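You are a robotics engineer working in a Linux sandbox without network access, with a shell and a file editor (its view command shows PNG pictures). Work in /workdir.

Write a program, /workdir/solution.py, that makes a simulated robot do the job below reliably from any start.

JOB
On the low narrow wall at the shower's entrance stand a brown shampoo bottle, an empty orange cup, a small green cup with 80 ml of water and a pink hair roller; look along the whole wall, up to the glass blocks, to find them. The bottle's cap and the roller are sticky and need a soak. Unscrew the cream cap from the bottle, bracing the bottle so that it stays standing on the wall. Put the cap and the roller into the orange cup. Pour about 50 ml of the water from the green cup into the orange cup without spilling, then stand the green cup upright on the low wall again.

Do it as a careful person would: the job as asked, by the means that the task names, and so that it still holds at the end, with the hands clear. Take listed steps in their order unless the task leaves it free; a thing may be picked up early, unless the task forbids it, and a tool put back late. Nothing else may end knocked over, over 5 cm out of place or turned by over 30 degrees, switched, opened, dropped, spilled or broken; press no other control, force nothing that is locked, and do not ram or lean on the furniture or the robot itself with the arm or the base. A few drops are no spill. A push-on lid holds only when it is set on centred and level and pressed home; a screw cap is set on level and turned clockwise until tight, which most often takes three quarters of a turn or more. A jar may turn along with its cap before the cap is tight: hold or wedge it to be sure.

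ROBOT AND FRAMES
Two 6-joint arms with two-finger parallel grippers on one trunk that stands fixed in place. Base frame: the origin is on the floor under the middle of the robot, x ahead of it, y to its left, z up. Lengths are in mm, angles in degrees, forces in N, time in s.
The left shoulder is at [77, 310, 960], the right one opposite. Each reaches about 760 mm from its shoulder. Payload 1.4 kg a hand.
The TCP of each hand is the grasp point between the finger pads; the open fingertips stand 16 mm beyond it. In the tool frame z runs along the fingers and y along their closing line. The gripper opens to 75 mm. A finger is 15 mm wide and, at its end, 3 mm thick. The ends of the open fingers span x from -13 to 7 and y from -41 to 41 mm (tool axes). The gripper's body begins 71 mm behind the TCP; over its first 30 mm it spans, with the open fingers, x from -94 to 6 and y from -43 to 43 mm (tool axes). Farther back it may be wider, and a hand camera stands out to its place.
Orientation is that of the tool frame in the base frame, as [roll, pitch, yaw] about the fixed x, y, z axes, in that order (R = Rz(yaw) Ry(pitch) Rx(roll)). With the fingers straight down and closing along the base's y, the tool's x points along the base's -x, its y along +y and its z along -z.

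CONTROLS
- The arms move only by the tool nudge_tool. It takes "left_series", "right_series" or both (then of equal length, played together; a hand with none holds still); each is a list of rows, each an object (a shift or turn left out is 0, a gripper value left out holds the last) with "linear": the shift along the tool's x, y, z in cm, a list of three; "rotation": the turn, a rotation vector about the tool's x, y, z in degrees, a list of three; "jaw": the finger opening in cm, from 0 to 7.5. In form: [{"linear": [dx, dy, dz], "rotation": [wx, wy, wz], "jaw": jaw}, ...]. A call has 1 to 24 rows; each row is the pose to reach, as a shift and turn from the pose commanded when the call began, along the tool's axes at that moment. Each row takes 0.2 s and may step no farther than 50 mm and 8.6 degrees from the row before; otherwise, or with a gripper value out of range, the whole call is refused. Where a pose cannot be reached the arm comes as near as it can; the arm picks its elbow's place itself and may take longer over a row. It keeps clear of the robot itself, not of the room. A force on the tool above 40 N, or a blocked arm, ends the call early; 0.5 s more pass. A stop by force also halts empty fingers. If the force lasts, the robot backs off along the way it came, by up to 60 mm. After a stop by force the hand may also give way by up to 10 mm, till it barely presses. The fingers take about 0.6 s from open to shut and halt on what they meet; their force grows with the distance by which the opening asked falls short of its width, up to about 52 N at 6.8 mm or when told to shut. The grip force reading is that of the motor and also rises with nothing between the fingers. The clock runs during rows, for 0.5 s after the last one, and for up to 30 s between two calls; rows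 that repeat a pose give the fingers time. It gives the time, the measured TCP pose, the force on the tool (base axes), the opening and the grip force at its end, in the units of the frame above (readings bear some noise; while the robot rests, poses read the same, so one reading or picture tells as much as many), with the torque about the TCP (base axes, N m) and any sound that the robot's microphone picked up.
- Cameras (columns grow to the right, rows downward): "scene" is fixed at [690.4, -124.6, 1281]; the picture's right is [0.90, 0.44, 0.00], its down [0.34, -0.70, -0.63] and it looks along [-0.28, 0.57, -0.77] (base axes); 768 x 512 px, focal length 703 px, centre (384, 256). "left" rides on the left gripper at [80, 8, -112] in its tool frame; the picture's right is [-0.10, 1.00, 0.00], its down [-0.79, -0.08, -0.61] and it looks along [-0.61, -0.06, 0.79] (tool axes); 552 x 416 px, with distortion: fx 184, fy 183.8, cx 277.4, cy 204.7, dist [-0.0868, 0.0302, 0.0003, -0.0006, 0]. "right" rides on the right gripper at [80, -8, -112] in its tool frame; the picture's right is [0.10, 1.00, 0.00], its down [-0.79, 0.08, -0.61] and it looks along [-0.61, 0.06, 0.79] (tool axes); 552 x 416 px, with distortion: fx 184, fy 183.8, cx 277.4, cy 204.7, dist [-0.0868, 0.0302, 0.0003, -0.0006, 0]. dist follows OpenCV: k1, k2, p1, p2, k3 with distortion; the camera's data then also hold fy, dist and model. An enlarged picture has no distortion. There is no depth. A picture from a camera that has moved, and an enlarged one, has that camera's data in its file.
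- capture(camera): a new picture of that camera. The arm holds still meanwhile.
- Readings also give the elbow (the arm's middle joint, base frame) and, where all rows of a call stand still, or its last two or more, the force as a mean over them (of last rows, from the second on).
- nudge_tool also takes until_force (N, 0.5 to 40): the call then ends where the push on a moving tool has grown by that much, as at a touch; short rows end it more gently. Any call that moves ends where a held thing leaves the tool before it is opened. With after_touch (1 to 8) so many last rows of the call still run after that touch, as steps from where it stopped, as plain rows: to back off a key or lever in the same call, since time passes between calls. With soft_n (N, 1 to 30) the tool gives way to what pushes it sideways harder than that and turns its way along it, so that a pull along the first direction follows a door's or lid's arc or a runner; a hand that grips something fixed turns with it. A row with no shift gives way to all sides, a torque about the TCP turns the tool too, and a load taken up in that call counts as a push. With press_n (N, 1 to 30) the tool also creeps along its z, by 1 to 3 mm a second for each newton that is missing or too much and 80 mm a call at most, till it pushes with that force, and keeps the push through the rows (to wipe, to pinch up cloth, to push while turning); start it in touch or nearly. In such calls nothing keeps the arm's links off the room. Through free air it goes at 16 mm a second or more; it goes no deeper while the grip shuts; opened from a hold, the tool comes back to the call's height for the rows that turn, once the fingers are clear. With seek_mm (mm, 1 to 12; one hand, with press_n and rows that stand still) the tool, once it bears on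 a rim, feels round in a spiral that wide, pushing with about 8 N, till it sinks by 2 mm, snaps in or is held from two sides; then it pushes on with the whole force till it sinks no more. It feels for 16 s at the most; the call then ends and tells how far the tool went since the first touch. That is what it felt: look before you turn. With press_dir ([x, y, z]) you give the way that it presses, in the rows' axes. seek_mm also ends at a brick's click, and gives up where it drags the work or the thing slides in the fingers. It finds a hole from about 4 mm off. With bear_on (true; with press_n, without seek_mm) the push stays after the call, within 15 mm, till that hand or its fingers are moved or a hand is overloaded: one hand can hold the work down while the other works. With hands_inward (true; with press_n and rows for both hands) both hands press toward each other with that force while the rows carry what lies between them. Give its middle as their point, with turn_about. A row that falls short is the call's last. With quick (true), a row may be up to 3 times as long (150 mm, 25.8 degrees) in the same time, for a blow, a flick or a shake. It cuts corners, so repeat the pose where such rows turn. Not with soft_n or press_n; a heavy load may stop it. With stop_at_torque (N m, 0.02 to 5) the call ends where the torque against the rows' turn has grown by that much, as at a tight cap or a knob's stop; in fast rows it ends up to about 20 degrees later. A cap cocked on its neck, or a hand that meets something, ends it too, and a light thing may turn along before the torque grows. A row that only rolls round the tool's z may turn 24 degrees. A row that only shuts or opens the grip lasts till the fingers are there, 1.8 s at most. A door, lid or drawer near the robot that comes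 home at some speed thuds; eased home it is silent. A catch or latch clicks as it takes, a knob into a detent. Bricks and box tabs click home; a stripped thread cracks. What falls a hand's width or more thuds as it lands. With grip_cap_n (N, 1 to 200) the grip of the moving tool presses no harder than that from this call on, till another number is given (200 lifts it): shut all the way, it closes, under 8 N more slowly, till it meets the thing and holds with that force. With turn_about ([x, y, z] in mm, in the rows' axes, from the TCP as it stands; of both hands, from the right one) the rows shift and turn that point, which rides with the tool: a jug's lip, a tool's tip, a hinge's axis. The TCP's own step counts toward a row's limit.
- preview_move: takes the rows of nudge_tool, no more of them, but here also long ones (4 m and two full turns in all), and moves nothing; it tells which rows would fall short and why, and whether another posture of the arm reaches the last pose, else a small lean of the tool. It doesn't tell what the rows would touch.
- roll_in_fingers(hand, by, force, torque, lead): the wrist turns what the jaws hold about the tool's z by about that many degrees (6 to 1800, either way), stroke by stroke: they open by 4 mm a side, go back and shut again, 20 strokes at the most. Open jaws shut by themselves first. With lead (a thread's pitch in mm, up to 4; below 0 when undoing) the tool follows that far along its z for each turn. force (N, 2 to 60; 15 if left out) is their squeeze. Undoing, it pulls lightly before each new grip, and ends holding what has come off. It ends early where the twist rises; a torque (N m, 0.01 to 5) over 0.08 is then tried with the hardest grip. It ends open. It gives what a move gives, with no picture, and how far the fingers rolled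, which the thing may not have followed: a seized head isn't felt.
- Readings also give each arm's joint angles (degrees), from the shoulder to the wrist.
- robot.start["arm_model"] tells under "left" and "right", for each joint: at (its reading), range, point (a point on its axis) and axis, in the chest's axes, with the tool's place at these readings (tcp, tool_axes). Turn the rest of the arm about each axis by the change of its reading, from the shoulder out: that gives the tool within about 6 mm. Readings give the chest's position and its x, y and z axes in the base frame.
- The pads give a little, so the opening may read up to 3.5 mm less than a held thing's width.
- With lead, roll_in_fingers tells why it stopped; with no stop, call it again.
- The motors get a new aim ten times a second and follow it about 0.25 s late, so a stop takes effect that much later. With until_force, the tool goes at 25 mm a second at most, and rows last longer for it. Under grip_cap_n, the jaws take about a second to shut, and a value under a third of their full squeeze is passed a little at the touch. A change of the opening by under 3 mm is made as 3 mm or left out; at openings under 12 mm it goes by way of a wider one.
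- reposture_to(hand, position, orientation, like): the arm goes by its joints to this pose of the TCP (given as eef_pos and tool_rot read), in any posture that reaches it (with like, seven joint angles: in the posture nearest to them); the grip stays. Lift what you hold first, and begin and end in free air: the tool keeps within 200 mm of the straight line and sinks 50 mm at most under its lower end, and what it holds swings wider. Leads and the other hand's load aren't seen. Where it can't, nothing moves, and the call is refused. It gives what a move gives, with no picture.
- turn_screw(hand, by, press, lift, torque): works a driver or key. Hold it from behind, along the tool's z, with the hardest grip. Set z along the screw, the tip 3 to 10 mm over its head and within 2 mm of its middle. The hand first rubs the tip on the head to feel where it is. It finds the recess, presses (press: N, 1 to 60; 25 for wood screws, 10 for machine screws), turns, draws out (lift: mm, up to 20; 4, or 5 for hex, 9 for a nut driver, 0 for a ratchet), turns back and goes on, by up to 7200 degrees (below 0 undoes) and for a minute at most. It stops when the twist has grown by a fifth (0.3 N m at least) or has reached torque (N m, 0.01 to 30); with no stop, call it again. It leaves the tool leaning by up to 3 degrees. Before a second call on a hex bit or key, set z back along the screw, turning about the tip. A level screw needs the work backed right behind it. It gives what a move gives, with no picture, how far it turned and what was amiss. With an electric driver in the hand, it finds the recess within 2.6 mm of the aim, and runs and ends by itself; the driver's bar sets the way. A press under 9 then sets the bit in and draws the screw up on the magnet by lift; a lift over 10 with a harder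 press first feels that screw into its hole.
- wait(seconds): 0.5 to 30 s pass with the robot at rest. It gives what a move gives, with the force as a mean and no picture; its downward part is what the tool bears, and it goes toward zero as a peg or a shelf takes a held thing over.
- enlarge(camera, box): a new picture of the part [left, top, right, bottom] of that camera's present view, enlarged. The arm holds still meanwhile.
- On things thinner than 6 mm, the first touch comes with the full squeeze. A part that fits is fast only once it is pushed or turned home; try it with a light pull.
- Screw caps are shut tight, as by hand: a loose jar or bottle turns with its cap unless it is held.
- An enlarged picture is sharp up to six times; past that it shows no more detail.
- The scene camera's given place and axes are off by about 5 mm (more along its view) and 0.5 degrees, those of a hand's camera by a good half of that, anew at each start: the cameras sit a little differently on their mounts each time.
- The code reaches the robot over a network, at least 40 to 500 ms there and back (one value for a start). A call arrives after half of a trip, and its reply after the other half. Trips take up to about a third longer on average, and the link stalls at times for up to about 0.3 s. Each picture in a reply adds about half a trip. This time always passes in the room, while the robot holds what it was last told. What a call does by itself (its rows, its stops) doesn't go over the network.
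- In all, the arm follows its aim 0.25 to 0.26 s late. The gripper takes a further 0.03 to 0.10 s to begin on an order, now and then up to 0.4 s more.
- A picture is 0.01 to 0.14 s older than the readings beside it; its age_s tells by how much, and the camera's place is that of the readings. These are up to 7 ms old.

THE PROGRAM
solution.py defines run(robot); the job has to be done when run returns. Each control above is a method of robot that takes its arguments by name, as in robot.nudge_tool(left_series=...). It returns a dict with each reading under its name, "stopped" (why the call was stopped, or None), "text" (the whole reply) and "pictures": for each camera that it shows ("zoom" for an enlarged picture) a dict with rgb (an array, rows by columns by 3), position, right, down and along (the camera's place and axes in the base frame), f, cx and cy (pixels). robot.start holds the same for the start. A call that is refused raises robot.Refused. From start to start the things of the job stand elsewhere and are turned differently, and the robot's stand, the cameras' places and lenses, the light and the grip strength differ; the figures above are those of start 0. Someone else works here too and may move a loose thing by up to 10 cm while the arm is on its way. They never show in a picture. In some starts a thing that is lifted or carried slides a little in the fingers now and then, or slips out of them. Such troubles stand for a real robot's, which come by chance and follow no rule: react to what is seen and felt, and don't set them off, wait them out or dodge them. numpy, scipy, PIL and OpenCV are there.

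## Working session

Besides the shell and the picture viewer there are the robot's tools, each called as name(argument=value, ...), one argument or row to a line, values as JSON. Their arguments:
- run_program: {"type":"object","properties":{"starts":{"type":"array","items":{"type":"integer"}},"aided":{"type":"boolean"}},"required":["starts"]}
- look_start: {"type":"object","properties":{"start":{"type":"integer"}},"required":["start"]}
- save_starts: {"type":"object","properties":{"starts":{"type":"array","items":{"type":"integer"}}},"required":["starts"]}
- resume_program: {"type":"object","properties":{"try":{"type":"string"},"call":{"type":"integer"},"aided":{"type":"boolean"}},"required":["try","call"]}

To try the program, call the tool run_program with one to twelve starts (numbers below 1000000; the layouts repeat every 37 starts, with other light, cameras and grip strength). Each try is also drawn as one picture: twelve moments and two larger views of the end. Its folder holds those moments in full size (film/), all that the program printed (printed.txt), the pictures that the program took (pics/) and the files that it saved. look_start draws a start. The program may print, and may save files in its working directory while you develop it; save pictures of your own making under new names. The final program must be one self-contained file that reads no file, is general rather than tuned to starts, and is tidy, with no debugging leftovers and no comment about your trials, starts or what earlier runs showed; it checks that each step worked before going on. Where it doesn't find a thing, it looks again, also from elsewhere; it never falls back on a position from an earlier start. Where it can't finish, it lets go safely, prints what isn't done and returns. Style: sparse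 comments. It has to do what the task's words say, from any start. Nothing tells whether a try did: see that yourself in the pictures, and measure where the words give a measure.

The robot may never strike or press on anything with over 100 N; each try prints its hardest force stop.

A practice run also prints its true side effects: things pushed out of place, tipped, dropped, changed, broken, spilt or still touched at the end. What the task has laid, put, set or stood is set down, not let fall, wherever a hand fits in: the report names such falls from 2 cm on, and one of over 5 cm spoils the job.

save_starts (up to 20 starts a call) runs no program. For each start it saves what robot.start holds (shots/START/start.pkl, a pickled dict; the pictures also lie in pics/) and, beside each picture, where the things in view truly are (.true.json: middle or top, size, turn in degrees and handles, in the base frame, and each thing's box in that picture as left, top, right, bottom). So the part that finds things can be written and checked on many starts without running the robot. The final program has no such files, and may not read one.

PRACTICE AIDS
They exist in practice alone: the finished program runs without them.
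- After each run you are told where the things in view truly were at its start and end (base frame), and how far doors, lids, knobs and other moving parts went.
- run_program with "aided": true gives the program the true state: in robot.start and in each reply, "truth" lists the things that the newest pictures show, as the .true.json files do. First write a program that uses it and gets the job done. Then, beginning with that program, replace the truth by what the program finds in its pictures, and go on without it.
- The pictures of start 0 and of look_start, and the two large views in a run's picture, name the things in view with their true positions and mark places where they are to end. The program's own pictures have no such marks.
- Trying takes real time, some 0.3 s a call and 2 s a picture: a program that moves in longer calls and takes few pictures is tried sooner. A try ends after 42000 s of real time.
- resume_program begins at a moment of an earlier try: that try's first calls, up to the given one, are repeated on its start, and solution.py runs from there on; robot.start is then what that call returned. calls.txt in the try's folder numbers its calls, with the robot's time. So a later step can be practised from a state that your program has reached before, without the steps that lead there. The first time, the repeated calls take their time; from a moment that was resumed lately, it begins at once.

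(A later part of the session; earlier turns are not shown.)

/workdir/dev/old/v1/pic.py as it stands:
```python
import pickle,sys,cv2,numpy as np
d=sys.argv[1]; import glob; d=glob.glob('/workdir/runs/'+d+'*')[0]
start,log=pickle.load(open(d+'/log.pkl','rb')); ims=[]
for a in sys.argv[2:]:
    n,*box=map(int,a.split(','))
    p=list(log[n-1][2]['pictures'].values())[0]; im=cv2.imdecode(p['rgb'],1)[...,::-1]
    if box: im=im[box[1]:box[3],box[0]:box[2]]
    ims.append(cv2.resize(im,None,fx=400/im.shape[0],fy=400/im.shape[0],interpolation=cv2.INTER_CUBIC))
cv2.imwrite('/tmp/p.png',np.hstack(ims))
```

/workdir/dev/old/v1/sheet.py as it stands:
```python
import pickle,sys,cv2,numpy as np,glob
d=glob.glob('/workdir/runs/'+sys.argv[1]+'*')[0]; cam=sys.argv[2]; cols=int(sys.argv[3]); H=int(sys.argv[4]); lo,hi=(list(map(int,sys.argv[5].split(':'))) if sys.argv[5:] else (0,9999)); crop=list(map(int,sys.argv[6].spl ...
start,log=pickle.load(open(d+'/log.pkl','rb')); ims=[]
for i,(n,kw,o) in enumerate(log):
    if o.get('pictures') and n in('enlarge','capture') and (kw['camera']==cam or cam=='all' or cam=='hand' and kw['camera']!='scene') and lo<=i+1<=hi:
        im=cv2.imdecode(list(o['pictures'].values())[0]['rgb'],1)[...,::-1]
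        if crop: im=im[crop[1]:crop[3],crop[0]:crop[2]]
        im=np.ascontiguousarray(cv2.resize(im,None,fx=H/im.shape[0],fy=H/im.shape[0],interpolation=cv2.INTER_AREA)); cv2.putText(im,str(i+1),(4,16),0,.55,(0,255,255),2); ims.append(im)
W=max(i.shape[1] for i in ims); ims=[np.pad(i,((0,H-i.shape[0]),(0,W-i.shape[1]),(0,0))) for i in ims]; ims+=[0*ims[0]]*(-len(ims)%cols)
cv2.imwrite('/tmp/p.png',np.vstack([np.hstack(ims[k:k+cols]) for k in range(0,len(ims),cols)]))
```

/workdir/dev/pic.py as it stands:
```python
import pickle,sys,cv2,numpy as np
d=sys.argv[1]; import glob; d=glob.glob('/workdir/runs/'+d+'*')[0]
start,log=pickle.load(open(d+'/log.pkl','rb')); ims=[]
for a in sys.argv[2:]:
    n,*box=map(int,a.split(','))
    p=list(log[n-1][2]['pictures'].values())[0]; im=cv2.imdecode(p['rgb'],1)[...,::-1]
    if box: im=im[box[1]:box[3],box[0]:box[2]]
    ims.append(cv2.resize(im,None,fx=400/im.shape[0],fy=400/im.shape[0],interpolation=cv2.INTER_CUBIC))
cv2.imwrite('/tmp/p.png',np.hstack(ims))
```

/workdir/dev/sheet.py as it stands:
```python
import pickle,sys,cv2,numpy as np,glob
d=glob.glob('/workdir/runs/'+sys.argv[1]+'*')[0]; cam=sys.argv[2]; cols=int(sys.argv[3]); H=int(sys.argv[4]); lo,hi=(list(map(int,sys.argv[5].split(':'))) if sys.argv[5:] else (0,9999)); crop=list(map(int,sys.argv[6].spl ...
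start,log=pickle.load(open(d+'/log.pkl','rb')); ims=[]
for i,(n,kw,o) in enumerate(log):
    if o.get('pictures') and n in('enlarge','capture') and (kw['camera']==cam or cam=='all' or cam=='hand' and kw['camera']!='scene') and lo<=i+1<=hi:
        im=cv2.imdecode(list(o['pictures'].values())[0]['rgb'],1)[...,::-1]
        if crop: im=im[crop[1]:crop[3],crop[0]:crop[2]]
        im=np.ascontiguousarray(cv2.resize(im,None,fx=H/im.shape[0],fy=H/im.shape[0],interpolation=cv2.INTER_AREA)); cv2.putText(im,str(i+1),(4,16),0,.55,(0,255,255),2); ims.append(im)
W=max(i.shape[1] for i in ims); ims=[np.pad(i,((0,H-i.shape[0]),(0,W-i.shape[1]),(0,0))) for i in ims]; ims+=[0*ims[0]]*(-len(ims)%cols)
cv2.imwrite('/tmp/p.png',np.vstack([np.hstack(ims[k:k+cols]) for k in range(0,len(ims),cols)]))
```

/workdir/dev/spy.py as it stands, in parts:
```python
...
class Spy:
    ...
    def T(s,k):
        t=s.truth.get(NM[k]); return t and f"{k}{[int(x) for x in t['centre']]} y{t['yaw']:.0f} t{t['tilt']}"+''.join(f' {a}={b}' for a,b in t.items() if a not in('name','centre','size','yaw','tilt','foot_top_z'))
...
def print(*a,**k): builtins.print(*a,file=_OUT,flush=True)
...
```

run_program(
  starts=[1,7,18,29,33,0],
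  aided=true,
)

```text
start 1: the program ran to its end; ended at 572 s after 410 calls; force stops 0; side effects: spilled 8 ml or g; something was spilt; picture: runs/038_start1/film.png
truly, at the start (base frame, mm): shampoo bottle middle [351.0, 266.0, 521.0], turned -117.0 degrees; shampoo bottle cap middle [351.0, 266.0, 615.0], turned -117.0 degrees; rinsing cup middle [348.0, 76.0, 488.0], turned 55.0 degrees; heated roller middle [354.0, -14.0, 470.0], turned 17.0 degrees; dosing cup middle [350.0, 168.0, 470.0], turned 0.0 degrees; shower ledge top [350.0, 180.0, 440.0], turned 0.0 degrees
truly, at the end (base frame, mm): shampoo bottle middle [344.0, 254.0, 521.0], turned -109.0 degrees; shampoo bottle cap middle [353.0, 45.0, 461.0], turned -51.0 degrees; rinsing cup middle [360.0, 53.0, 488.0], turned 56.0 degrees; heated roller middle [366.0, 59.0, 505.0], turned 26.0 degrees; dosing cup middle [349.0, 170.0, 470.0], turned -2.0 degrees; shower ledge top [350.0, 180.0, 440.0], turned 0.0 degrees; washing machine program dial middle [675.0, -475.0, 776.0], turned to -0.0 degrees (shut 0.0, open 315.0)
truly, parts that move: washing machine soap drawer slides from 0 (shut) to 200 (open) mm: 0 at the start, 0 to 0 on the way, 0 at the end; washing machine program dial turns from 0 (shut) to 315 (open) degrees: -0 at the start, -0 to -0 on the way, -0 at the end
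ml 61.6
ml 9.2
410 Done.

start 7: the program ran to its end; ended at 1030 s after 628 calls; force stops 0; side effects: none; picture: runs/038_start7/film.png
truly, at the start (base frame, mm): shampoo bottle middle [345.0, 291.0, 521.0], turned -159.0 degrees; shampoo bottle cap middle [345.0, 291.0, 615.0], turned -159.0 degrees; rinsing cup middle [335.0, 117.0, 488.0], turned -180.0 degrees; heated roller middle [329.0, -98.0, 470.0], turned 76.0 degrees; dosing cup middle [362.0, 201.0, 470.0], turned -72.0 degrees; shower ledge top [350.0, 130.0, 440.0], turned 0.0 degrees
truly, at the end (base frame, mm): shampoo bottle middle [339.0, 308.0, 521.0], turned -156.0 degrees; shampoo bottle cap middle [355.0, 120.0, 458.0], turned 155.0 degrees; rinsing cup middle [347.0, 116.0, 488.0], turned -176.0 degrees; heated roller middle [341.0, 112.0, 497.0], turned 98.0 degrees; dosing cup middle [361.0, 191.0, 470.0], turned -33.0 degrees; washing machine program dial middle [675.0, -525.0, 776.0], turned to -0.0 degrees (shut 0.0, open 315.0)
truly, parts that move: washing machine program dial turns from 0 (shut) to 315 (open) degrees: -0 at the start, -0 to -0 on the way, -0 at the end; washing machine soap drawer slides from 0 (shut) to 200 (open) mm: 0 at the start, 0 to 0 on the way, 0 at the end
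385 Trouble: the bottle does not show where it was set down
396 Trouble: moved: bottle
ml 62.1
ml 6.1
628 Done.

start 18: the program ran to its end; ended at 579 s after 370 calls; force stops 0; side effects: none; picture: runs/038_start18/film.png
truly, at the start (base frame, mm): shampoo bottle middle [479.0, -1.0, 521.0], turned -127.0 degrees; shampoo bottle cap middle [479.0, -1.0, 615.0], turned -127.0 degrees; rinsing cup middle [321.0, -165.0, 488.0], turned -126.0 degrees; heated roller middle [252.0, -221.0, 470.0], turned 129.0 degrees; dosing cup middle [412.0, -98.0, 470.0], turned 137.0 degrees; shower ledge top [374.0, -120.0, 440.0], turned -45.0 degrees
truly, at the end (base frame, mm): shampoo bottle middle [479.0, -6.0, 521.0], turned -128.0 degrees; shampoo bottle cap middle [328.0, -162.0, 459.0], turned -98.0 degrees; rinsing cup middle [321.0, -165.0, 488.0], turned -125.0 degrees; heated roller middle [316.0, -167.0, 498.0], turned 142.0 degrees; dosing cup middle [403.0, -94.0, 470.0], turned 136.0 degrees; shower ledge top [374.0, -120.0, 440.0], turned -45.0 degrees
truly, parts that move: washing machine soap drawer slides from 0 (shut) to 200 (open) mm: 0 at the start, 0 to 0 on the way, 0 at the end
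3 Trouble: the wall is not in sight
ml 63.6
ml 6.1
370 Done.

start 29: the program ran to its end; ended at 649 s after 379 calls; force stops 0; side effects: none; picture: runs/038_start29/film.png
truly, at the start (base frame, mm): shampoo bottle middle [363.0, 206.0, 521.0], turned -105.0 degrees; shampoo bottle cap middle [363.0, 206.0, 615.0], turned -105.0 degrees; rinsing cup middle [346.0, -34.0, 488.0], turned 70.0 degrees; heated roller middle [360.0, -114.0, 470.0], turned -21.0 degrees; dosing cup middle [333.0, 63.0, 470.0], turned 92.0 degrees; shower ledge top [350.0, 80.0, 440.0], turned 0.0 degrees
truly, at the end (base frame, mm): shampoo bottle middle [360.0, 208.0, 521.0], turned -101.0 degrees; shampoo bottle cap middle [340.0, -27.0, 458.0], turned 136.0 degrees; rinsing cup middle [343.0, -35.0, 488.0], turned 71.0 degrees; heated roller middle [344.0, -41.0, 497.0], turned -13.0 degrees; dosing cup middle [356.0, 64.0, 470.0], turned 92.0 degrees; shower ledge top [350.0, 80.0, 440.0], turned 0.0 degrees
truly, parts that move: washing machine soap drawer slides from 0 (shut) to 200 (open) mm: 0 at the start, 0 to 0 on the way, 0 at the end; washing machine program dial turns from 0 (shut) to 315 (open) degrees: -0 at the start, -0 to -0 on the way, -0 at the end
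ml 63.1
ml 10.4
379 Done.

start 33: the program ran to its end; ended at 874 s after 598 calls; force stops 0; side effects: none; picture: runs/038_start33/film.png
truly, at the start (base frame, mm): shampoo bottle middle [546.0, 77.0, 521.0], turned -134.0 degrees; shampoo bottle cap middle [546.0, 77.0, 615.0], turned -134.0 degrees; rinsing cup middle [406.0, -75.0, 488.0], turned 126.0 degrees; heated roller middle [342.0, -173.0, 470.0], turned 93.0 degrees; dosing cup middle [502.0, -14.0, 470.0], turned -130.0 degrees; shower ledge top [410.0, -84.0, 440.0], turned -45.0 degrees; vanity upper right drawer middle [80.0, 576.0, 490.0], slid to 0.0 (shut 0.0, open 370.0)
truly, at the end (base frame, mm): shampoo bottle middle [542.0, 53.0, 521.0], turned -139.0 degrees; shampoo bottle cap middle [419.0, -70.0, 461.0], turned 119.0 degrees; rinsing cup middle [410.0, -75.0, 488.0], turned 126.0 degrees; heated roller middle [403.0, -79.0, 505.0], turned 91.0 degrees; dosing cup middle [470.0, -33.0, 470.0], turned 70.0 degrees; shower ledge top [410.0, -84.0, 440.0], turned -45.0 degrees
truly, parts that move: vanity upper right drawer slides from 0 (shut) to 370 (open) mm: 0 at the start, 0 to 0 on the way, 0 at the end; washing machine soap drawer slides from 0 (shut) to 200 (open) mm: 0 at the start, 0 to 0 on the way, 0 at the end
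3 Trouble: the wall is not in sight
7 Trouble: the wall is not in sight
53 Trouble: moved: roller
ml 64.1
ml 10.0
598 Done.

start 0: the program ran to its end; ended at 1407 s after 868 calls; force stops 0; side effects: rinse cup tipped; shampoo ledge/cap on the floor; rinse cup was pushed out of place; rinse cup was dropped, not set down; picture: runs/038_start0/film.png
truly, at the start (base frame, mm): shampoo bottle middle [654.0, 463.0, 521.0], turned -44.0 degrees; shampoo bottle cap middle [654.0, 463.0, 615.0], turned -44.0 degrees; rinsing cup middle [426.0, 214.0, 488.0], turned -45.0 degrees; heated roller middle [363.0, 179.0, 470.0], turned 24.0 degrees; dosing cup middle [513.0, 286.0, 470.0], turned 142.0 degrees; shower ledge top [516.0, 304.0, 440.0], turned -45.0 degrees; washing machine soap drawer middle [475.0, -326.0, 770.0], slid to 0.0 (shut 0.0, open 200.0); washing machine program dial middle [283.0, -389.0, 776.0], turned to -0.0 degrees (shut 0.0, open 315.0)
truly, at the end (base frame, mm): shampoo bottle middle [648.0, 447.0, 521.0], turned -46.0 degrees; shampoo bottle cap middle [206.0, 561.0, 11.0], turned -81.0 degrees; rinsing cup middle [112.0, 703.0, 31.0], turned -175.0 degrees; heated roller middle [50.0, 690.0, 18.0], turned -124.0 degrees; dosing cup middle [518.0, 295.0, 470.0], turned 142.0 degrees; shower ledge top [516.0, 304.0, 440.0], turned -45.0 degrees; washing machine program dial middle [283.0, -389.0, 776.0], turned to -0.0 degrees (shut 0.0, open 315.0); washing machine soap drawer middle [475.0, -326.0, 770.0], slid to 0.0 (shut 0.0, open 200.0); washing machine power button middle [179.0, -504.0, 760.0], slid to -0.0 (shut 0.0, open 2.0); washing machine start button middle [104.0, -578.0, 760.0], slid to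 -0.0 (shut 0.0, open 2.0)
truly, parts that move: washing machine soap drawer slides from 0 (shut) to 200 (open) mm: 0 at the start, 0 to 0 on the way, 0 at the end; washing machine program dial turns from 0 (shut) to 315 (open) degrees: -0 at the start, -0 to -0 on the way, -0 at the end; washing machine power button slides from 0 (shut) to 2 (open) mm: -0 at the start, -0 to -0 on the way, -0 at the end; washing machine start button slides from 0 (shut) to 2 (open) mm: -0 at the start, -0 to -0 on the way, -0 at the end; washing machine door turns from 0 (shut) to 130 (open) degrees: 0 at the start, 0 to 0 on the way, 0 at the end
97 Trouble: moved: roller
182 Trouble: the left arm was stopped: stopped in row 2 (left hand): the held thing left the tool; the commanded p
493 Trouble: the roller does not show in the orange cup
518 Trouble: something holds the left arm back
545 Trouble: something holds the left arm back
572 Trouble: something holds the left arm back
599 Trouble: something holds the left arm back
626 Trouble: something holds the left arm back
666 Trouble: something holds the left arm back
706 Trouble: something holds the left arm back
746 Trouble: something holds the left arm back
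786 Trouble: something holds the left arm back
826 Trouble: something holds the left arm back
866 Trouble: something holds the left arm back
868 Not done: put the roller into the orange cup; pour the water and stand the green cup down; put the bottle and
```

```bash
cd /workdir/runs/038_start0; grep -E "pick|set_down|brace|!!|comes|in_cup|Trouble|recover|measure" trace.txt | cut -c1-230 | head -32
```

```text
CK 69 after pick
[69 112s cpu1.7]  pick green l58/100/90 green[514, 286, 477] y142 t1
CK 87 after set_down
[87 131s cpu0.8]  set_down orange[426, 214, 488] y-45 t0 roller[363, 179, 470] y24 t0 bottle[654, 463, 521] y-44 t0 green[518, 295, 470] y142 t0
Trouble: moved: roller
[103 162s cpu0.6]  recover orange[426, 214, 488] y-45 t0 roller[365, 149, 470] y23 t0 bottle[654, 463, 521] y-44 t0 green[518, 295, 470] y142 t0
CK 133 after pick
[133 202s cpu1.6]  pick orange l66/0/90 orange[426, 213, 493] y-45 t0
CK 149 after set_down
[149 220s cpu0.8]  set_down roller[365, 149, 470] y23 t0 bottle[654, 463, 521] y-44 t0 green[518, 295, 470] y142 t0 orange[411, 188, 488] y-45 t0
  !! 182 nudge_tool stopped in row 2 (left hand): the held thing left the tool; the commanded pose is now the measured one []
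Trouble: the left arm was stopped: stopped in row 2 (left hand): the held thing left the tool; the commanded pose is now the measured one
[191 273s cpu1.0]  recover roller[365, 149, 470] y23 t0 green[518, 295, 470] y142 t0 orange[411, 188, 488] y-45 t0 bottle[649, 458, 521] y-42 t0
CK 226 after pick
[226 317s cpu1.3]  pick bottle l31/40/40 bottle[643, 456, 522] y-42 t1
CK 246 after set_down
[246 354s cpu0.8]  set_down roller[365, 149, 470] y23 t0 green[518, 295, 470] y142 t0 orange[411, 188, 488] y-45 t0 bottle[456, 252, 521] y-117 t0
CK 281 after brace
[281 408s cpu1.6]  brace [ 59.  25. 130.  31.] bottle[456, 252, 521] y-118 t0
[310 450s cpu0.0]  comes_away False 29.9 bottle[455, 252, 521] y-117 t0 cap[454, 252, 616] y-28 t0
[320 476s cpu0.0]  comes_away False 29.9 bottle[455, 251, 521] y-118 t0 cap[455, 251, 617] y62 t0
[331 502s cpu0.0]  comes_away False 29.9 bottle[455, 252, 521] y-117 t0 cap[454, 252, 618] y151 t0
[343 531s cpu0.0]  comes_away True 29.9 bottle[455, 251, 521] y-118 t0 cap[491, 244, 648] y-119 t7
[375 585s cpu0.3]  in_cup cap True cap[409, 190, 456] y92 t0
CK 404 after pick
[404 619s cpu1.6]  pick bottle l68/-28/40 bottle[457, 252, 527] y-117 t1
  !! 425 nudge_tool None ['left hand out of reach, approached as far as the arm can: row 1 (row 1: the arm is stretched; short by 0.0 mm and 3.0 degrees)']
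CK 429 after set_down
[429 662s cpu0.7]  set_down roller[365, 149, 470] y23 t0 green[518, 295, 470] y142 t0 orange[411, 188, 488] y-45 t0 bottle[648, 447, 521] y-46 t0
CK 464 after pick
[464 710s cpu1.5]  pick roller l37/230/74 roller[365, 148, 476] y22 t0
[493 751s cpu0.6]  in_cup roller False roller[271, 487, 848] y129 t18
```

View /workdir/runs/038_start0/film.png

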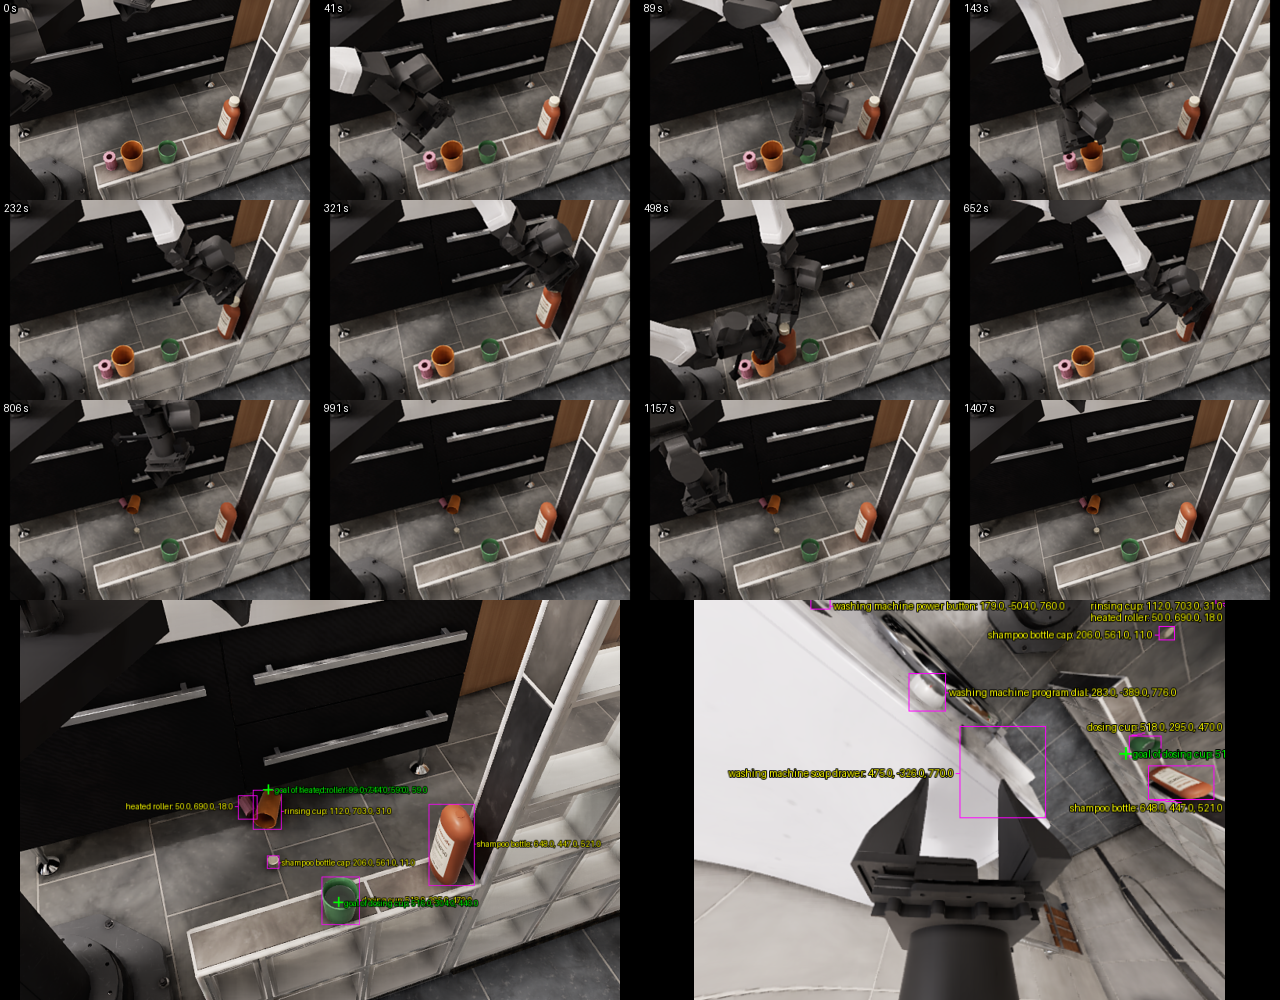

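```bash
cd /workdir/runs/038_start0; awk '/^\[46[4-9]|^\[4[78][0-9]|^\[49[0-3]/' trace.txt | cut -c1-200; cd /workdir/dev; python3 - <<'E'
import pickle
start,log=pickle.load(open('/workdir/runs/038_start0/log.pkl','rb'))
for i in range(472,486):
    n,kw,o=log[i]
    if n=='nudge_tool': print(i+1,o['left_opening'],o['left_grasp_force'],[(t['name'][:7],t['centre'],t['tilt']) for t in o['truth'] if t['name'] in('rinsing cup','heated roller','shampoo bottle cap')])
E
python3 sheet.py 038_start0 hand 4 240 470:490
```

```text
[464 710s] l look held 0.02/1 [17.   0.  60.2] [-15.9   0.2 -55. ] g0.00/0 o0.97/91 b0.00/0 vague 1.3 jump [-0.   0.1 -0.2  0.1 -0.  -0. ] things 0.0 0.5 0.0
[464 710s cpu1.5]  pick roller l37/230/74 roller[365, 148, 476] y22 t0
[465 710s cpu0.1]  survey unseen  moved 
[467 715s cpu0.3] l travel q [-15.  64.  99.  25. -18. 104.] err [0.39, 2.22, -4.12, 2.97, 0.47, 0.43]
[468 715s cpu0.2]  survey unseen  moved 
[469 715s] l look held 0.88/42 [17.3  0.1 61.1] [-15.8   0.8 -55.1] g0.00/0 o1.00/60 b0.00/0 vague 1.6 jump [ 0.3  0.1 -0.1 -0.  -0.   0. ] things 0.0 1.0 0.0
[474 722s cpu0.0] l line [418.3 186.3 614.6] miss [-0.9 -0.9 -0.4  0.  -0.1 -0.1] F [0.  0.4 0.8]
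[475 722s] l look held 0.94/44 [17.2  0.2 61.1] [-15.9   0.7 -55.1] g0.00/0 o1.00/62 b0.00/0 vague 1.5 jump [-0.2  0.2 -0.1  0.   0.1  0. ] things 0.0 0.1 0.0
[479 728s cpu0.0] l line [418.3 186.2 572.3] miss [ 0.2  0.6 -0.4  0.1 -0.1  0.1] F [ 0.5  0.6 -1.7]
[480 728s] l look held 0.43/20 [17.2  0.2 61.1] [-15.9   0.7 -55.1] g0.00/0 o1.00/68 b0.00/0 vague 1.4 jump [-0.2  0.3  0.2  0.1  0.1  0.1] things 0.0 0.5 0.0
[484 734s cpu0.0] l line [418.2 185.7 530. ] miss [-0.4  0.1 -0.6  0.   0.1 -0.1] F [ 1.2 -0.1 -2.6]
[485 736s cpu0.0] l jaw (42.1,) 41.4
[486 739s cpu0.0] l line [417.6 185.7 614. ] miss [7.6 1.9 4.2 0.1 0.3 0.3] F [ 2.4 -1.1 -3.3]
[488 742s cpu0.0] l travel q [-34.  65. 113.   6.  -5. 104.] err [1.07, -3.43, 3.62, -0.99, -1.51, 0.79]
[489 742s] l look g0.00/0 o0.00/0 b0.00/0 vague 2.4 jump [-0.  -0.5 -0.1 -0.2  0.  -0.1] things 0.0 0.0 0.0
[493 751s cpu0.0] l travel q [ 33.  12. 115.  56.  -2.  52.] err [-2.04, 3.96, -4.34, 0.33, 2.33, -2.5]
[493 751s cpu0.6]  in_cup roller False roller[271, 487, 848] y129 t18
473 36.3 11.2 [('shampoo', [409.0, 190.0, 456.0], 0), ('rinsing', [411.0, 188.0, 488.0], 0), ('heated ', [414.0, 192.0, 583.0], 0)]
474 36.3 11.2 [('shampoo', [409.0, 190.0, 456.0], 0), ('rinsing', [411.0, 188.0, 488.0], 0), ('heated ', [413.0, 192.0, 582.0], 0)]
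476 36.1 9.8 [('shampoo', [409.0, 190.0, 456.0], 0), ('rinsing', [411.0, 188.0, 488.0], 0), ('heated ', [412.0, 193.0, 542.0], 0)]
477 36.1 9.8 [('shampoo', [409.0, 190.0, 456.0], 0), ('rinsing', [411.0, 188.0, 488.0], 0), ('heated ', [415.0, 192.0, 540.0], 0)]
478 36.1 9.7 [('shampoo', [409.0, 190.0, 456.0], 0), ('rinsing', [411.0, 188.0, 488.0], 0), ('heated ', [414.0, 194.0, 540.0], 1)]
479 36.1 9.0 [('shampoo', [409.0, 190.0, 456.0], 0), ('rinsing', [411.0, 188.0, 488.0], 0), ('heated ', [415.0, 194.0, 540.0], 0)]
481 36.1 9.5 [('shampoo', [409.0, 190.0, 456.0], 0), ('rinsing', [411.0, 188.0, 488.0], 0), ('heated ', [412.0, 191.0, 499.0], 0)]
482 36.1 10.1 [('shampoo', [409.0, 190.0, 456.0], 0), ('rinsing', [411.0, 188.0, 488.0], 0), ('heated ', [414.0, 190.0, 497.0], 0)]
483 36.1 9.7 [('shampoo', [409.0, 189.0, 456.0], 0), ('rinsing', [411.0, 187.0, 488.0], 0), ('heated ', [416.0, 191.0, 497.0], 0)]
484 36.1 9.2 [('shampoo', [409.0, 189.0, 456.0], 0), ('rinsing', [411.0, 187.0, 488.0], 0), ('heated ', [414.0, 193.0, 497.0], 0)]
485 41.4 0.1 [('shampoo', [409.0, 190.0, 456.0], 0), ('rinsing', [411.0, 187.0, 488.0], 0), ('heated ', [413.0, 193.0, 497.0], 0)]
486 41.4 0.1 [('shampoo', [416.0, 192.0, 544.0], 0), ('rinsing', [419.0, 189.0, 576.0], 0), ('heated ', [421.0, 195.0, 585.0], 0)]
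```

View /tmp/p.png

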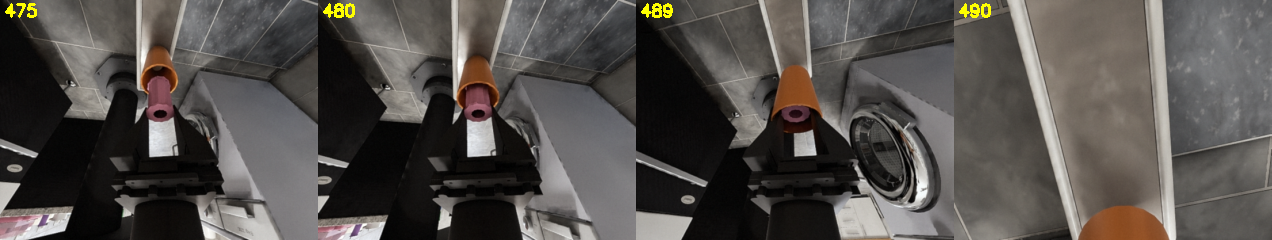

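```bash
cd /workdir/dev; cat > t11.py <<'E'
import pickle,glob,sys,numpy as np
for d in sorted(glob.glob('/workdir/runs/'+sys.argv[1]+'_*')):
    start,log=pickle.load(open(d+'/log.pkl','rb')); T={}; out=[]
    for i,(n,kw,o) in enumerate(log):
        B=dict(T)
        for t in o.get('truth',[]) or []: T[t['name']]=t
        if n=='nudge_tool' and 'grip_cap_n' in kw:
            s=[k for k in kw if 'series' in k][0]; p=np.array(o[s[:-6]+'eef_pos']); j=kw[s][0]['jaw']
            for k in 'shampoo bottle cap','heated roller':
                if j and k in B and np.linalg.norm(np.subtract(B[k]['centre'],B['rinsing cup']['centre'])[:2])<20 and np.linalg.norm((p-B[k]['centre'])[:2])<35 and p[2]<570 and B[k]['centre'][2]>465 and j<4.6:
                    out.append(f"{i+1} {k[-6:]} z{B[k]['centre'][2]:.0f}>{T[k]['centre'][2]:.0f} t{B[k]['tilt']}>{T[k]['tilt']} jaw{j*10:.1f}/{o[s[:-6]+'opening']} cupmove {np.subtract(T['rinsing cup']['centre'],B['rinsing cup']['centre'])}")
    print(d[-11:],' | '.join(out))
E
python3 t11.py 038; cd ../runs; echo; awk '/^\[3(7[0-9]|8[0-9]|9[0-6]) /' 038_start7/trace.txt | cut -c1-210; grep -E "pick|brace" 038_start7/trace.txt | grep -v CK | cut -c1-100; grep -B3 -A3 "moved: roller" 038_start33/trace.txt | cut -c1-200
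```

```text
/038_start0 370 le cap z531>456 t0>0 jaw35.9/35.9 cupmove [0. 0. 0.] | 485 roller z497>497 t0>0 jaw42.1/41.4 cupmove [0. 0. 0.]
/038_start1 214 le cap z534>461 t1>90 jaw35.9/35.9 cupmove [0. 0. 0.] | 279 roller z510>505 t1>8 jaw43.0/42.9 cupmove [1. 1. 0.]
038_start18 192 le cap z518>456 t2>180 jaw35.9/35.7 cupmove [0. 0. 0.] | 286 roller z502>497 t2>0 jaw42.2/42.3 cupmove [0. 0. 0.]
038_start29 202 le cap z533>456 t0>0 jaw35.8/35.7 cupmove [0. 0. 0.] | 295 roller z498>497 t1>0 jaw41.9/42.0 cupmove [0. 0. 0.]
038_start33 322 le cap z528>460 t2>90 jaw35.8/35.8 cupmove [0. 0. 0.] | 413 roller z507>505 t1>8 jaw42.7/42.6 cupmove [-1.  0.  0.]
/038_start7 342 le cap z541>456 t0>0 jaw35.9/35.9 cupmove [ 1. -1.  0.] | 455 roller z500>497 t0>6 jaw42.1/42.1 cupmove [0. 0. 0.]

[370 640s cpu0.0] l line [343.9 175.2 581. ] miss [ 0.6  0.6 -1.  -0.1 -0.3  0.1] F [ 0.6  0.1 -4.1]
[371 640s] l look held 0.59/27 [-57.4  -0.2 123.1] [ 23.7  -0.4 -52.2] r0.79/30 o0.92/23 g1.00/3 vague 1.3 jump [-0.6  0.4  0.4  0.   0.1 -0.1] things 0.0 0.0 0.0
[371 640s cpu1.6]  pick bottle l68/334/110 bottle[345, 173, 525] y-117 t0
[374 650s] l look held 0.96/43 [-63.1  -0.2 121.1] [ 26.2  -0.  -51. ] r1.00/8 o0.00/0 g0.00/0 vague 1.9 jump [ 0.2  0.2  0.2  0.1 -0.1  0. ] things 0.0 0.0 0.0
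[376 654s cpu0.0] l line [343.  293.8 582.6] miss [ 0.2 -0.1  0.2 -0.1 -0.   0.3] F [ 0.7  0.5 -1.2]
[377 654s] l look held 0.96/43 [-63.6  -0.2 121.1] [ 26.2  -0.2 -50.9] r0.73/16 o1.00/13 g0.00/0 vague 2.1 jump [ 0.1  0.1  0.1  0.  -0.  -0. ] things 0.0 0.0 0.0
[378 656s cpu0.0] l line [343.2 294.2 582.8] miss [ 0.4  0.3  0.2  0.2 -0.2  0. ] F [-0.5  1.7 -0.1]
[379 658s cpu0.0] l line [343.2 294.2 578.8] miss [ 0.   1.2 -0.1  0.3  0.3  0.1] F [-2.2  0.1 -0.4]
[380 660s cpu0.0] l line [343.2 294.2 574.8] miss [ 0.8  0.3  1.2  0.4  0.5 -0. ] F [ 1.4 -0.4  0.4]
[381 661s cpu0.0] l jaw (75,) 75.0
[384 664s] l look r1.00/14 o0.00/0 g0.20/1 b0.03/2 vague 2.3 jump [-0.2 -0.3 -0.3 -0.1  0.1  0. ] things 0.0 0.0 0.0 0.0
[387 667s cpu0.3]  survey unseen {'bottle'} moved 
[390 676s cpu0.6] l travel q [-18. -30. 124.  57.   7.  50.] err [0.31, -0.83, 0.44, 0.04, -0.28, 0.54]
[391 676s cpu0.2]  survey unseen  moved 
[391 676s cpu1.2]  recover roller[329, -98, 470] y76 t0 orange[358, 33, 488] y-178 t0 green[359, 104, 470] y7 t0 bottle[339, 308, 521] y-156 t0
[392 678s cpu0.0] l jaw (58,) 58.0
[395 687s cpu0.0] l travel q [-58.  65.  75.  31.  14. -56.] err [-0.1, 0.2, -0.28, -0.23, 0.34, 0.11]
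[396 687s cpu0.2]  survey unseen  moved ['bottle']
[67 140s cpu1.5]  pick orange l66/260/90 orange[336, 117, 494] y-179 t0
[111 201s cpu1.8]  pick green l58/340/90 green[363, 201, 477] y-72 t0
[157 272s cpu1.6]  pick bottle l31/330/100 bottle[345, 290, 526] y-163 t1
[203 349s cpu1.3]  brace [ 64.  20. 120.  28.] bottle[345, 175, 521] y-116 t0
[371 640s cpu1.6]  pick bottle l68/334/110 bottle[345, 173, 525] y-117 t0
[434 743s cpu1.6]  pick roller l37/0/74 roller[330, -98, 477] y75 t0
[490 826s cpu1.8]  pick green l58/250/40 green[362, 103, 477] y7 t0
[559 932s cpu1.5]  pick green l58/60/90 green[353, 118, 476] y8 t0
[607 997s cpu1.7]  pick orange l66/40/90 orange[360, 32, 494] y-177 t0
[50 91s] r look o1.00/53 g1.00/50 r1.00/30 b0.96/101 vague 1.6 jump [ 0.4  0.4 -0.7  0.2  0.1 -0.1] things 1.0 0.4 0.0 1.3
[52 94s cpu0.0] r travel q [ 35.  70. 117. -11.   0. -84.] err [0.09, 0.22, -0.55, 0.55, -0.03, 0.25]
[53 94s cpu0.2]  survey unseen {'green'} moved ['roller']
Trouble: moved: roller
[55 96s cpu0.2]  survey unseen {'green'} moved 
[58 104s cpu0.0] r travel q [  0.   2. 110.  65.  -1. -49.] err [0.09, -0.23, -0.01, 0.08, -0.26, -0.24]
[59 104s cpu0.2]  survey unseen  moved 
```

```bash
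cd /workdir/runs/038_start1; n=$(grep -n "pick green" trace.txt | tail -1 | cut -d: -f1); tail -n +$n trace.txt | grep -E "look|line|measure|pick|set_down|travel" | sed -e 's/things.*//' | cut -c1-190 | head -12; cd /workdir/dev; cat > t12.py <<'E'
import pickle,glob,sys,numpy as np
for d in sorted(glob.glob('/workdir/runs/'+sys.argv[1]+'*')):
    start,log=pickle.load(open(d+'/log.pkl','rb')); T={}; t0=0
    for i,(n,kw,o) in enumerate(log):
        B=dict(T)
        for t in o.get('truth',[]) or []: T[t['name']]=t
        if n=='nudge_tool' and 'dosing cup' in B and B['dosing cup']['tilt']>15 and T['dosing cup']['tilt']>15 and log[i-1][0]=='preview_move':
            s=[k for k in kw if 'series' in k][0]; rot=[np.linalg.norm(r['rotation']) for r in kw[s]]; f=lambda X,k:(X[k]['centre'],X[k]['tilt'])
            print(d[-11:],i+1,'rows',len(rot),'peak',round(max(rot)),'dt',round(o['t']-t0,1),'green',f(B,'dosing cup'),f(T,'dosing cup'),'orange',f(B,'rinsing cup'),f(T,'rinsing cup'),'roller',f(B,'heated roller'),f(T,'heated roller'))
        t0=o.get('t',t0)
E
python3 t12.py 038; python3 t12.py 031; grep -h "pick green" ../runs/038_*/trace.txt | cut -c1-60 | tr '\n' ' '
```

```text
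[368 500s cpu1.4]  pick green l58/350/100 green[350, 168, 475] y0 t0
[373 517s cpu0.2] l travel q [-21. 101.  39.  50. -10. -53.] err [-0.16, -0.07, -0.1, 0.6, -0.09, -0.14]
[375 517s] l look held 0.39/20 [-8.4  0.  42.5] [  9.9  -0.1 -56.4] b1.00/56 o1.00/106 vague 1.4 jump [ 1.4 -1.1 -0.1 -0.2 -0.2  0.1] 
[379 524s] l look held 0.33/15 [-8.4  0.  42.5] [  9.9  -0.1 -56.4] b0.90/99 o0.80/81 vague 1.3 jump [-0.3  0.2 -0.5  0.3  0.1  0. ] 
[382 527s cpu0.0] l line [404.9  71.9 569.8] miss [-0.3  0.3  0.3  0.1  0.2 -0.1] F [-2.1  0.4  1. ]
[387 539s] l look held 0.64/30 [-16.2   1.   56.1] [ 15.3  -0.9 -55.2] b1.00/56 o0.98/108 vague 1.2 jump [ 0.5 -0.1  0.3 -0.2 -0.1  0. ] 
[390 549s cpu0.1] l travel q [-19.  96.  59.  44.  -5. -10.] err [0.02, -0.36, 0.21, 0.22, -0.09, 0.24]
[392 549s] l look held 0.76/34 [-19.8   0.8  56.7] [ 17.3  -1.2 -54.6] b0.64/44 o0.92/77 vague 1.3 jump [-0.5  0.4  0.6 -0.2  0.2  0.1] 
[393 551s cpu0.0] l line [354.1 165.8 506.1] miss [-0.1  0.5  0.4 -0.   0.2  0.1] F [-3.1  1.   3. ]
[394 551s] l look held 0.67/30 [-16.1   2.3  57.7] [ 14.2  -2.5 -55.5] b0.57/28 o0.98/83 vague 1.3 jump [-0.6 -0.1  0.6  0.1  0.1 -0. ] 
[396 554s cpu0.0] l line [354.6 165.6 505.9] miss [ 0.6  1.   0.8 -0.1  0.   0.5] F [ 5.2 -1.1 -6.1]
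[398 557s cpu0.0] l line [354.6 165.6 501.9] miss [-0.2  1.2 -0.7  0.   0.1  0.1] F [-2.5  0.6  2.2]
/038_start1 384 rows 20 peak 53 dt 4.7 green ([413.0, 85.0, 549.0], 27) ([419.0, 83.0, 552.0], 28) orange ([360.0, 53.0, 488.0], 0) ([360.0, 53.0, 488.0], 0) roller ([365.0, 59.0, 505.0], 9) ([366.0, 59.0, 505.0], 7)
038_start18 335 rows 20 peak 51 dt 4.9 green ([369.0, -191.0, 559.0], 29) ([374.0, -188.0, 561.0], 30) orange ([321.0, -165.0, 488.0], 0) ([321.0, -165.0, 488.0], 0) roller ([319.0, -167.0, 497.0], 0) ([316.0, -167.0, 498.0], 13)
038_start29 352 rows 20 peak 52 dt 5.0 green ([325.0, 20.0, 559.0], 27) ([324.0, 21.0, 560.0], 27) orange ([343.0, -35.0, 488.0], 0) ([343.0, -35.0, 488.0], 0) roller ([342.0, -38.0, 497.0], 0) ([344.0, -41.0, 497.0], 10)
038_start33 462 rows 20 peak 49 dt 4.7 green ([373.0, -73.0, 558.0], 26) ([377.0, -73.0, 559.0], 26) orange ([373.0, -131.0, 488.0], 0) ([374.0, -131.0, 488.0], 0) roller ([366.0, -135.0, 505.0], 8) ([366.0, -135.0, 505.0], 7)
/038_start7 504 rows 20 peak 51 dt 5.3 green ([380.0, 90.0, 563.0], 32) ([379.0, 89.0, 562.0], 31) orange ([357.0, 35.0, 488.0], 0) ([357.0, 35.0, 488.0], 0) roller ([350.0, 31.0, 497.0], 6) ([350.0, 30.0, 497.0], 6)
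031_start16 392 rows 20 peak 48 dt 4.7 green ([361.0, -72.0, 559.0], 26) ([361.0, -71.0, 561.0], 27) orange ([360.0, -131.0, 488.0], 0) ([360.0, -131.0, 488.0], 0) roller ([360.0, -139.0, 497.0], 6) ([361.0, -139.0, 497.0], 6)
031_start18 453 rows 20 peak 50 dt 4.8 green ([356.0, -208.0, 559.0], 26) ([360.0, -208.0, 560.0], 26) orange ([321.0, -164.0, 488.0], 0) ([321.0, -164.0, 488.0], 0) roller ([317.0, -167.0, 497.0], 0) ([317.0, -167.0, 497.0], 0)
031_start18 521 rows 12 peak 27 dt 3.2 green ([353.0, -204.0, 562.0], 50) ([351.0, -203.0, 565.0], 50) orange ([321.0, -164.0, 488.0], 0) ([321.0, -164.0, 488.0], 0) roller ([317.0, -167.0, 497.0], 0) ([317.0, -167.0, 497.0], 0)
031_start18 592 rows 12 peak 27 dt 3.2 green ([354.0, -202.0, 563.0], 48) ([352.0, -203.0, 563.0], 48) orange ([321.0, -164.0, 488.0], 0) ([321.0, -164.0, 488.0], 0) roller ([317.0, -167.0, 497.0], 0) ([317.0, -167.0, 497.0], 0)
/031_start3 430 rows 20 peak 49 dt 4.7 green ([392.0, 113.0, 562.0], 22) ([393.0, 112.0, 565.0], 22) orange ([343.0, 89.0, 488.0], 0) ([343.0, 89.0, 488.0], 0) roller ([343.0, 91.0, 497.0], 0) ([343.0, 91.0, 497.0], 0)
[69 112s cpu1.7]  pick green l58/100/90 green[514, 286, 477] [368 500s cpu1.4]  pick green l58/350/100 green[350, 168, 47 [323 497s cpu1.4]  pick green r58/330/90 green[413, -98, 476 [336 568s cpu1.4]  pick green r58/160/90 green[331, 58, 477] [130 201s cpu1.7]  pick green l58/340/40 green[502, -15, 476 [452 673s cpu1.5]  pick green r58/90/90 green[429, -74, 475] [531 783s cpu1.5]  pick green r58/10/90 green[436, -64, 482] [111 201s cpu1.8]  pick green l58/340/90 green[363, 201, 477 [490 826s cpu1.8]  pick green l58/250/40 green[362, 103, 477 [559 932s cpu1.5]  pick green l58/60/90 green[353, 118, 476] 
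```

View /workdir/runs/038_start1/film.png

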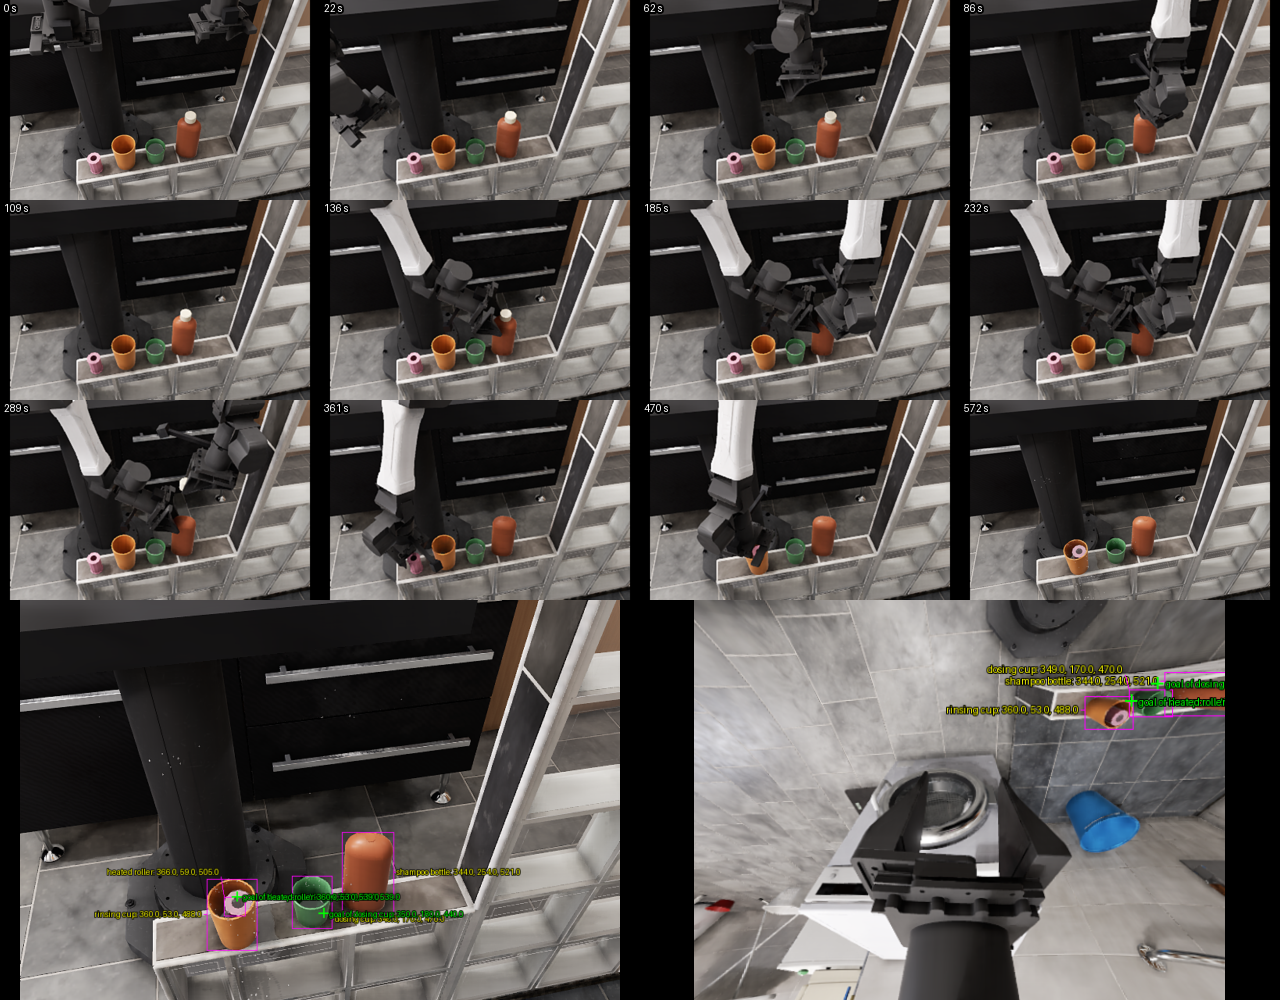

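```bash
cd /workdir/dev; python3 pic.py 038_start1 368,170,60,390,260 375,170,60,390,260 379,170,60,390,260; cp /tmp/p.png /tmp/a.png;  python3 pic.py 038_start1 387,170,60,390,260 392,170,60,390,260 378; python3 -c "
import cv2,numpy as np
a,b=[cv2.imread(f'/tmp/{k}.png') for k in 'ap']
w=max(a.shape[1],b.shape[1]); f=lambda d:np.pad(d,((0,0),(0,w-d.shape[1]),(0,0)))
cv2.imwrite('/tmp/p.png',cv2.resize(np.vstack([f(a),f(b)]),None,fx=.8,fy=.8))"; for r in ../runs/038_* ../runs/031_*; do echo -n "$r: "; awk '/pick /{n=$5} /look held/{printf "%s%s ", substr(n,1,1), $6}' $r/trace.txt | cut -c1-420; echo; done
```

```text
../runs/038_start0: 0.84/43 g0.75/39 g0.77/41 g0.97/65 o0.94/63 o0.93/62 o0.97/84 b0.94/81 b0.91/80 b1.00/17 b0.88/15 b0.94/16 b0.76/13 b0.83/75 b0.84/76 b0.73/66 b0.02/1 r0.88/42 r0.94/44 r0.43/20 

../runs/038_start1: 0.66/47 b0.59/41 b0.61/44 b1.00/16 b1.00/18 b1.00/17 b1.00/16 b0.98/47 r0.94/47 r0.98/47 r0.71/32 r0.76/51 o0.79/54 o0.81/55 o0.54/25 g0.39/20 g0.33/15 g0.64/30 g0.76/34 g0.67/30 

../runs/038_start18: 0.73/83 b0.70/79 b0.68/78 b1.00/20 b0.89/17 b0.90/18 b0.58/11 b0.98/81 b0.94/77 b0.88/73 b1.00/46 r1.00/46 r1.00/45 r0.56/23 r0.38/21 g0.56/31 g0.20/11 g0.61/33 g0.40/22 g0.33/16 

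../runs/038_start29: 0.95/62 b1.00/65 b0.97/62 b1.00/15 b1.00/15 b1.00/15 b1.00/15 b0.83/38 b0.83/39 b0.74/35 b1.00/45 r0.98/45 r0.98/44 r0.74/28 r0.98/50 g0.63/33 g0.59/30 g0.69/35 g0.82/42 g0.84/43 

../runs/038_start33: 0.99/68 o0.88/58 o0.91/62 o0.71/47 g0.77/50 g0.77/51 g0.90/61 b0.88/60 b0.88/60 b0.95/20 b1.00/21 b1.00/20 b1.00/21 b0.91/68 b0.91/70 b0.95/71 b1.00/47 r1.00/47 r1.00/49 r0.79/38 r0.52/27 g0.61/31 g0.57/30 g0.58/30 g0.50/26 g0.55/29 g0.35/18 g0.20/10 g0.19/10 g1.00/70 o1.00/70 o0.99/68 

../runs/038_start7: 0.96/64 o0.94/62 o0.97/64 o0.25/13 g0.36/17 g0.40/19 g0.22/14 b0.55/32 b0.62/34 b1.00/16 b1.00/16 b1.00/16 b1.00/16 b0.59/27 b0.96/43 b0.96/43 b1.00/48 r0.91/41 r0.95/42 r0.53/23 r0.77/55 g0.77/54 g1.00/69 g0.86/59 g0.83/57 g0.76/53 g0.40/19 g0.43/21 g0.46/23 g0.73/48 o0.70/47 o0.73/48 

../runs/031_start1: 0.65/47 b0.62/45 b0.62/44 b1.00/16 b1.00/16 b1.00/16 b1.00/16 

../runs/031_start16: 0.48/32 g0.53/36 g0.61/41 g0.67/57 b0.64/55 b0.65/55 b1.00/21 b0.95/18 b0.95/19 b0.89/17 b0.73/61 b0.71/59 b0.81/70 b1.00/49 r1.00/49 r0.98/49 r0.80/37 r0.77/40 g0.65/35 g0.58/31 g0.63/33 g0.56/29 g0.62/33 

../runs/031_start18: 0.75/86 b0.73/83 b0.71/80 b0.94/17 b0.94/17 b0.89/17 b1.00/42 r1.00/43 r1.00/43 r0.81/35 r1.00/48 g1.00/47 g0.87/41 g1.00/47 g1.00/47 g0.98/46 g1.00/46 g1.00/47 g0.54/25 g1.00/47 g1.00/47 g1.00/46 g1.00/45 g1.00/46 g0.54/25 g1.00/45 g1.00/45 g1.00/45 

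../runs/031_start29: 
../runs/031_start3: 0.88/44 g0.73/37 g0.60/30 g0.91/31 b0.75/27 b0.85/28 b1.00/16 b1.00/17 b1.00/17 b1.00/17 b1.00/44 b0.96/44 b0.95/42 b0.72/33 r0.92/44 r0.89/41 r0.52/24 r0.61/28 g0.74/32 g0.71/30 g0.90/37 g0.66/29 g0.60/27 

../runs/031_start7: 0.91/61 o0.88/58 o0.92/61 o0.22/11 g0.57/26 g0.57/27 g0.43/30 b0.65/47 b0.57/38 b1.00/16 b1.00/17 b1.00/16 b0.88/14 b1.00/45 b1.00/45 b0.98/44 b0.37/19 g0.27/14 g0.31/16 g0.89/58 o0.91/59 o0.83/54 
```

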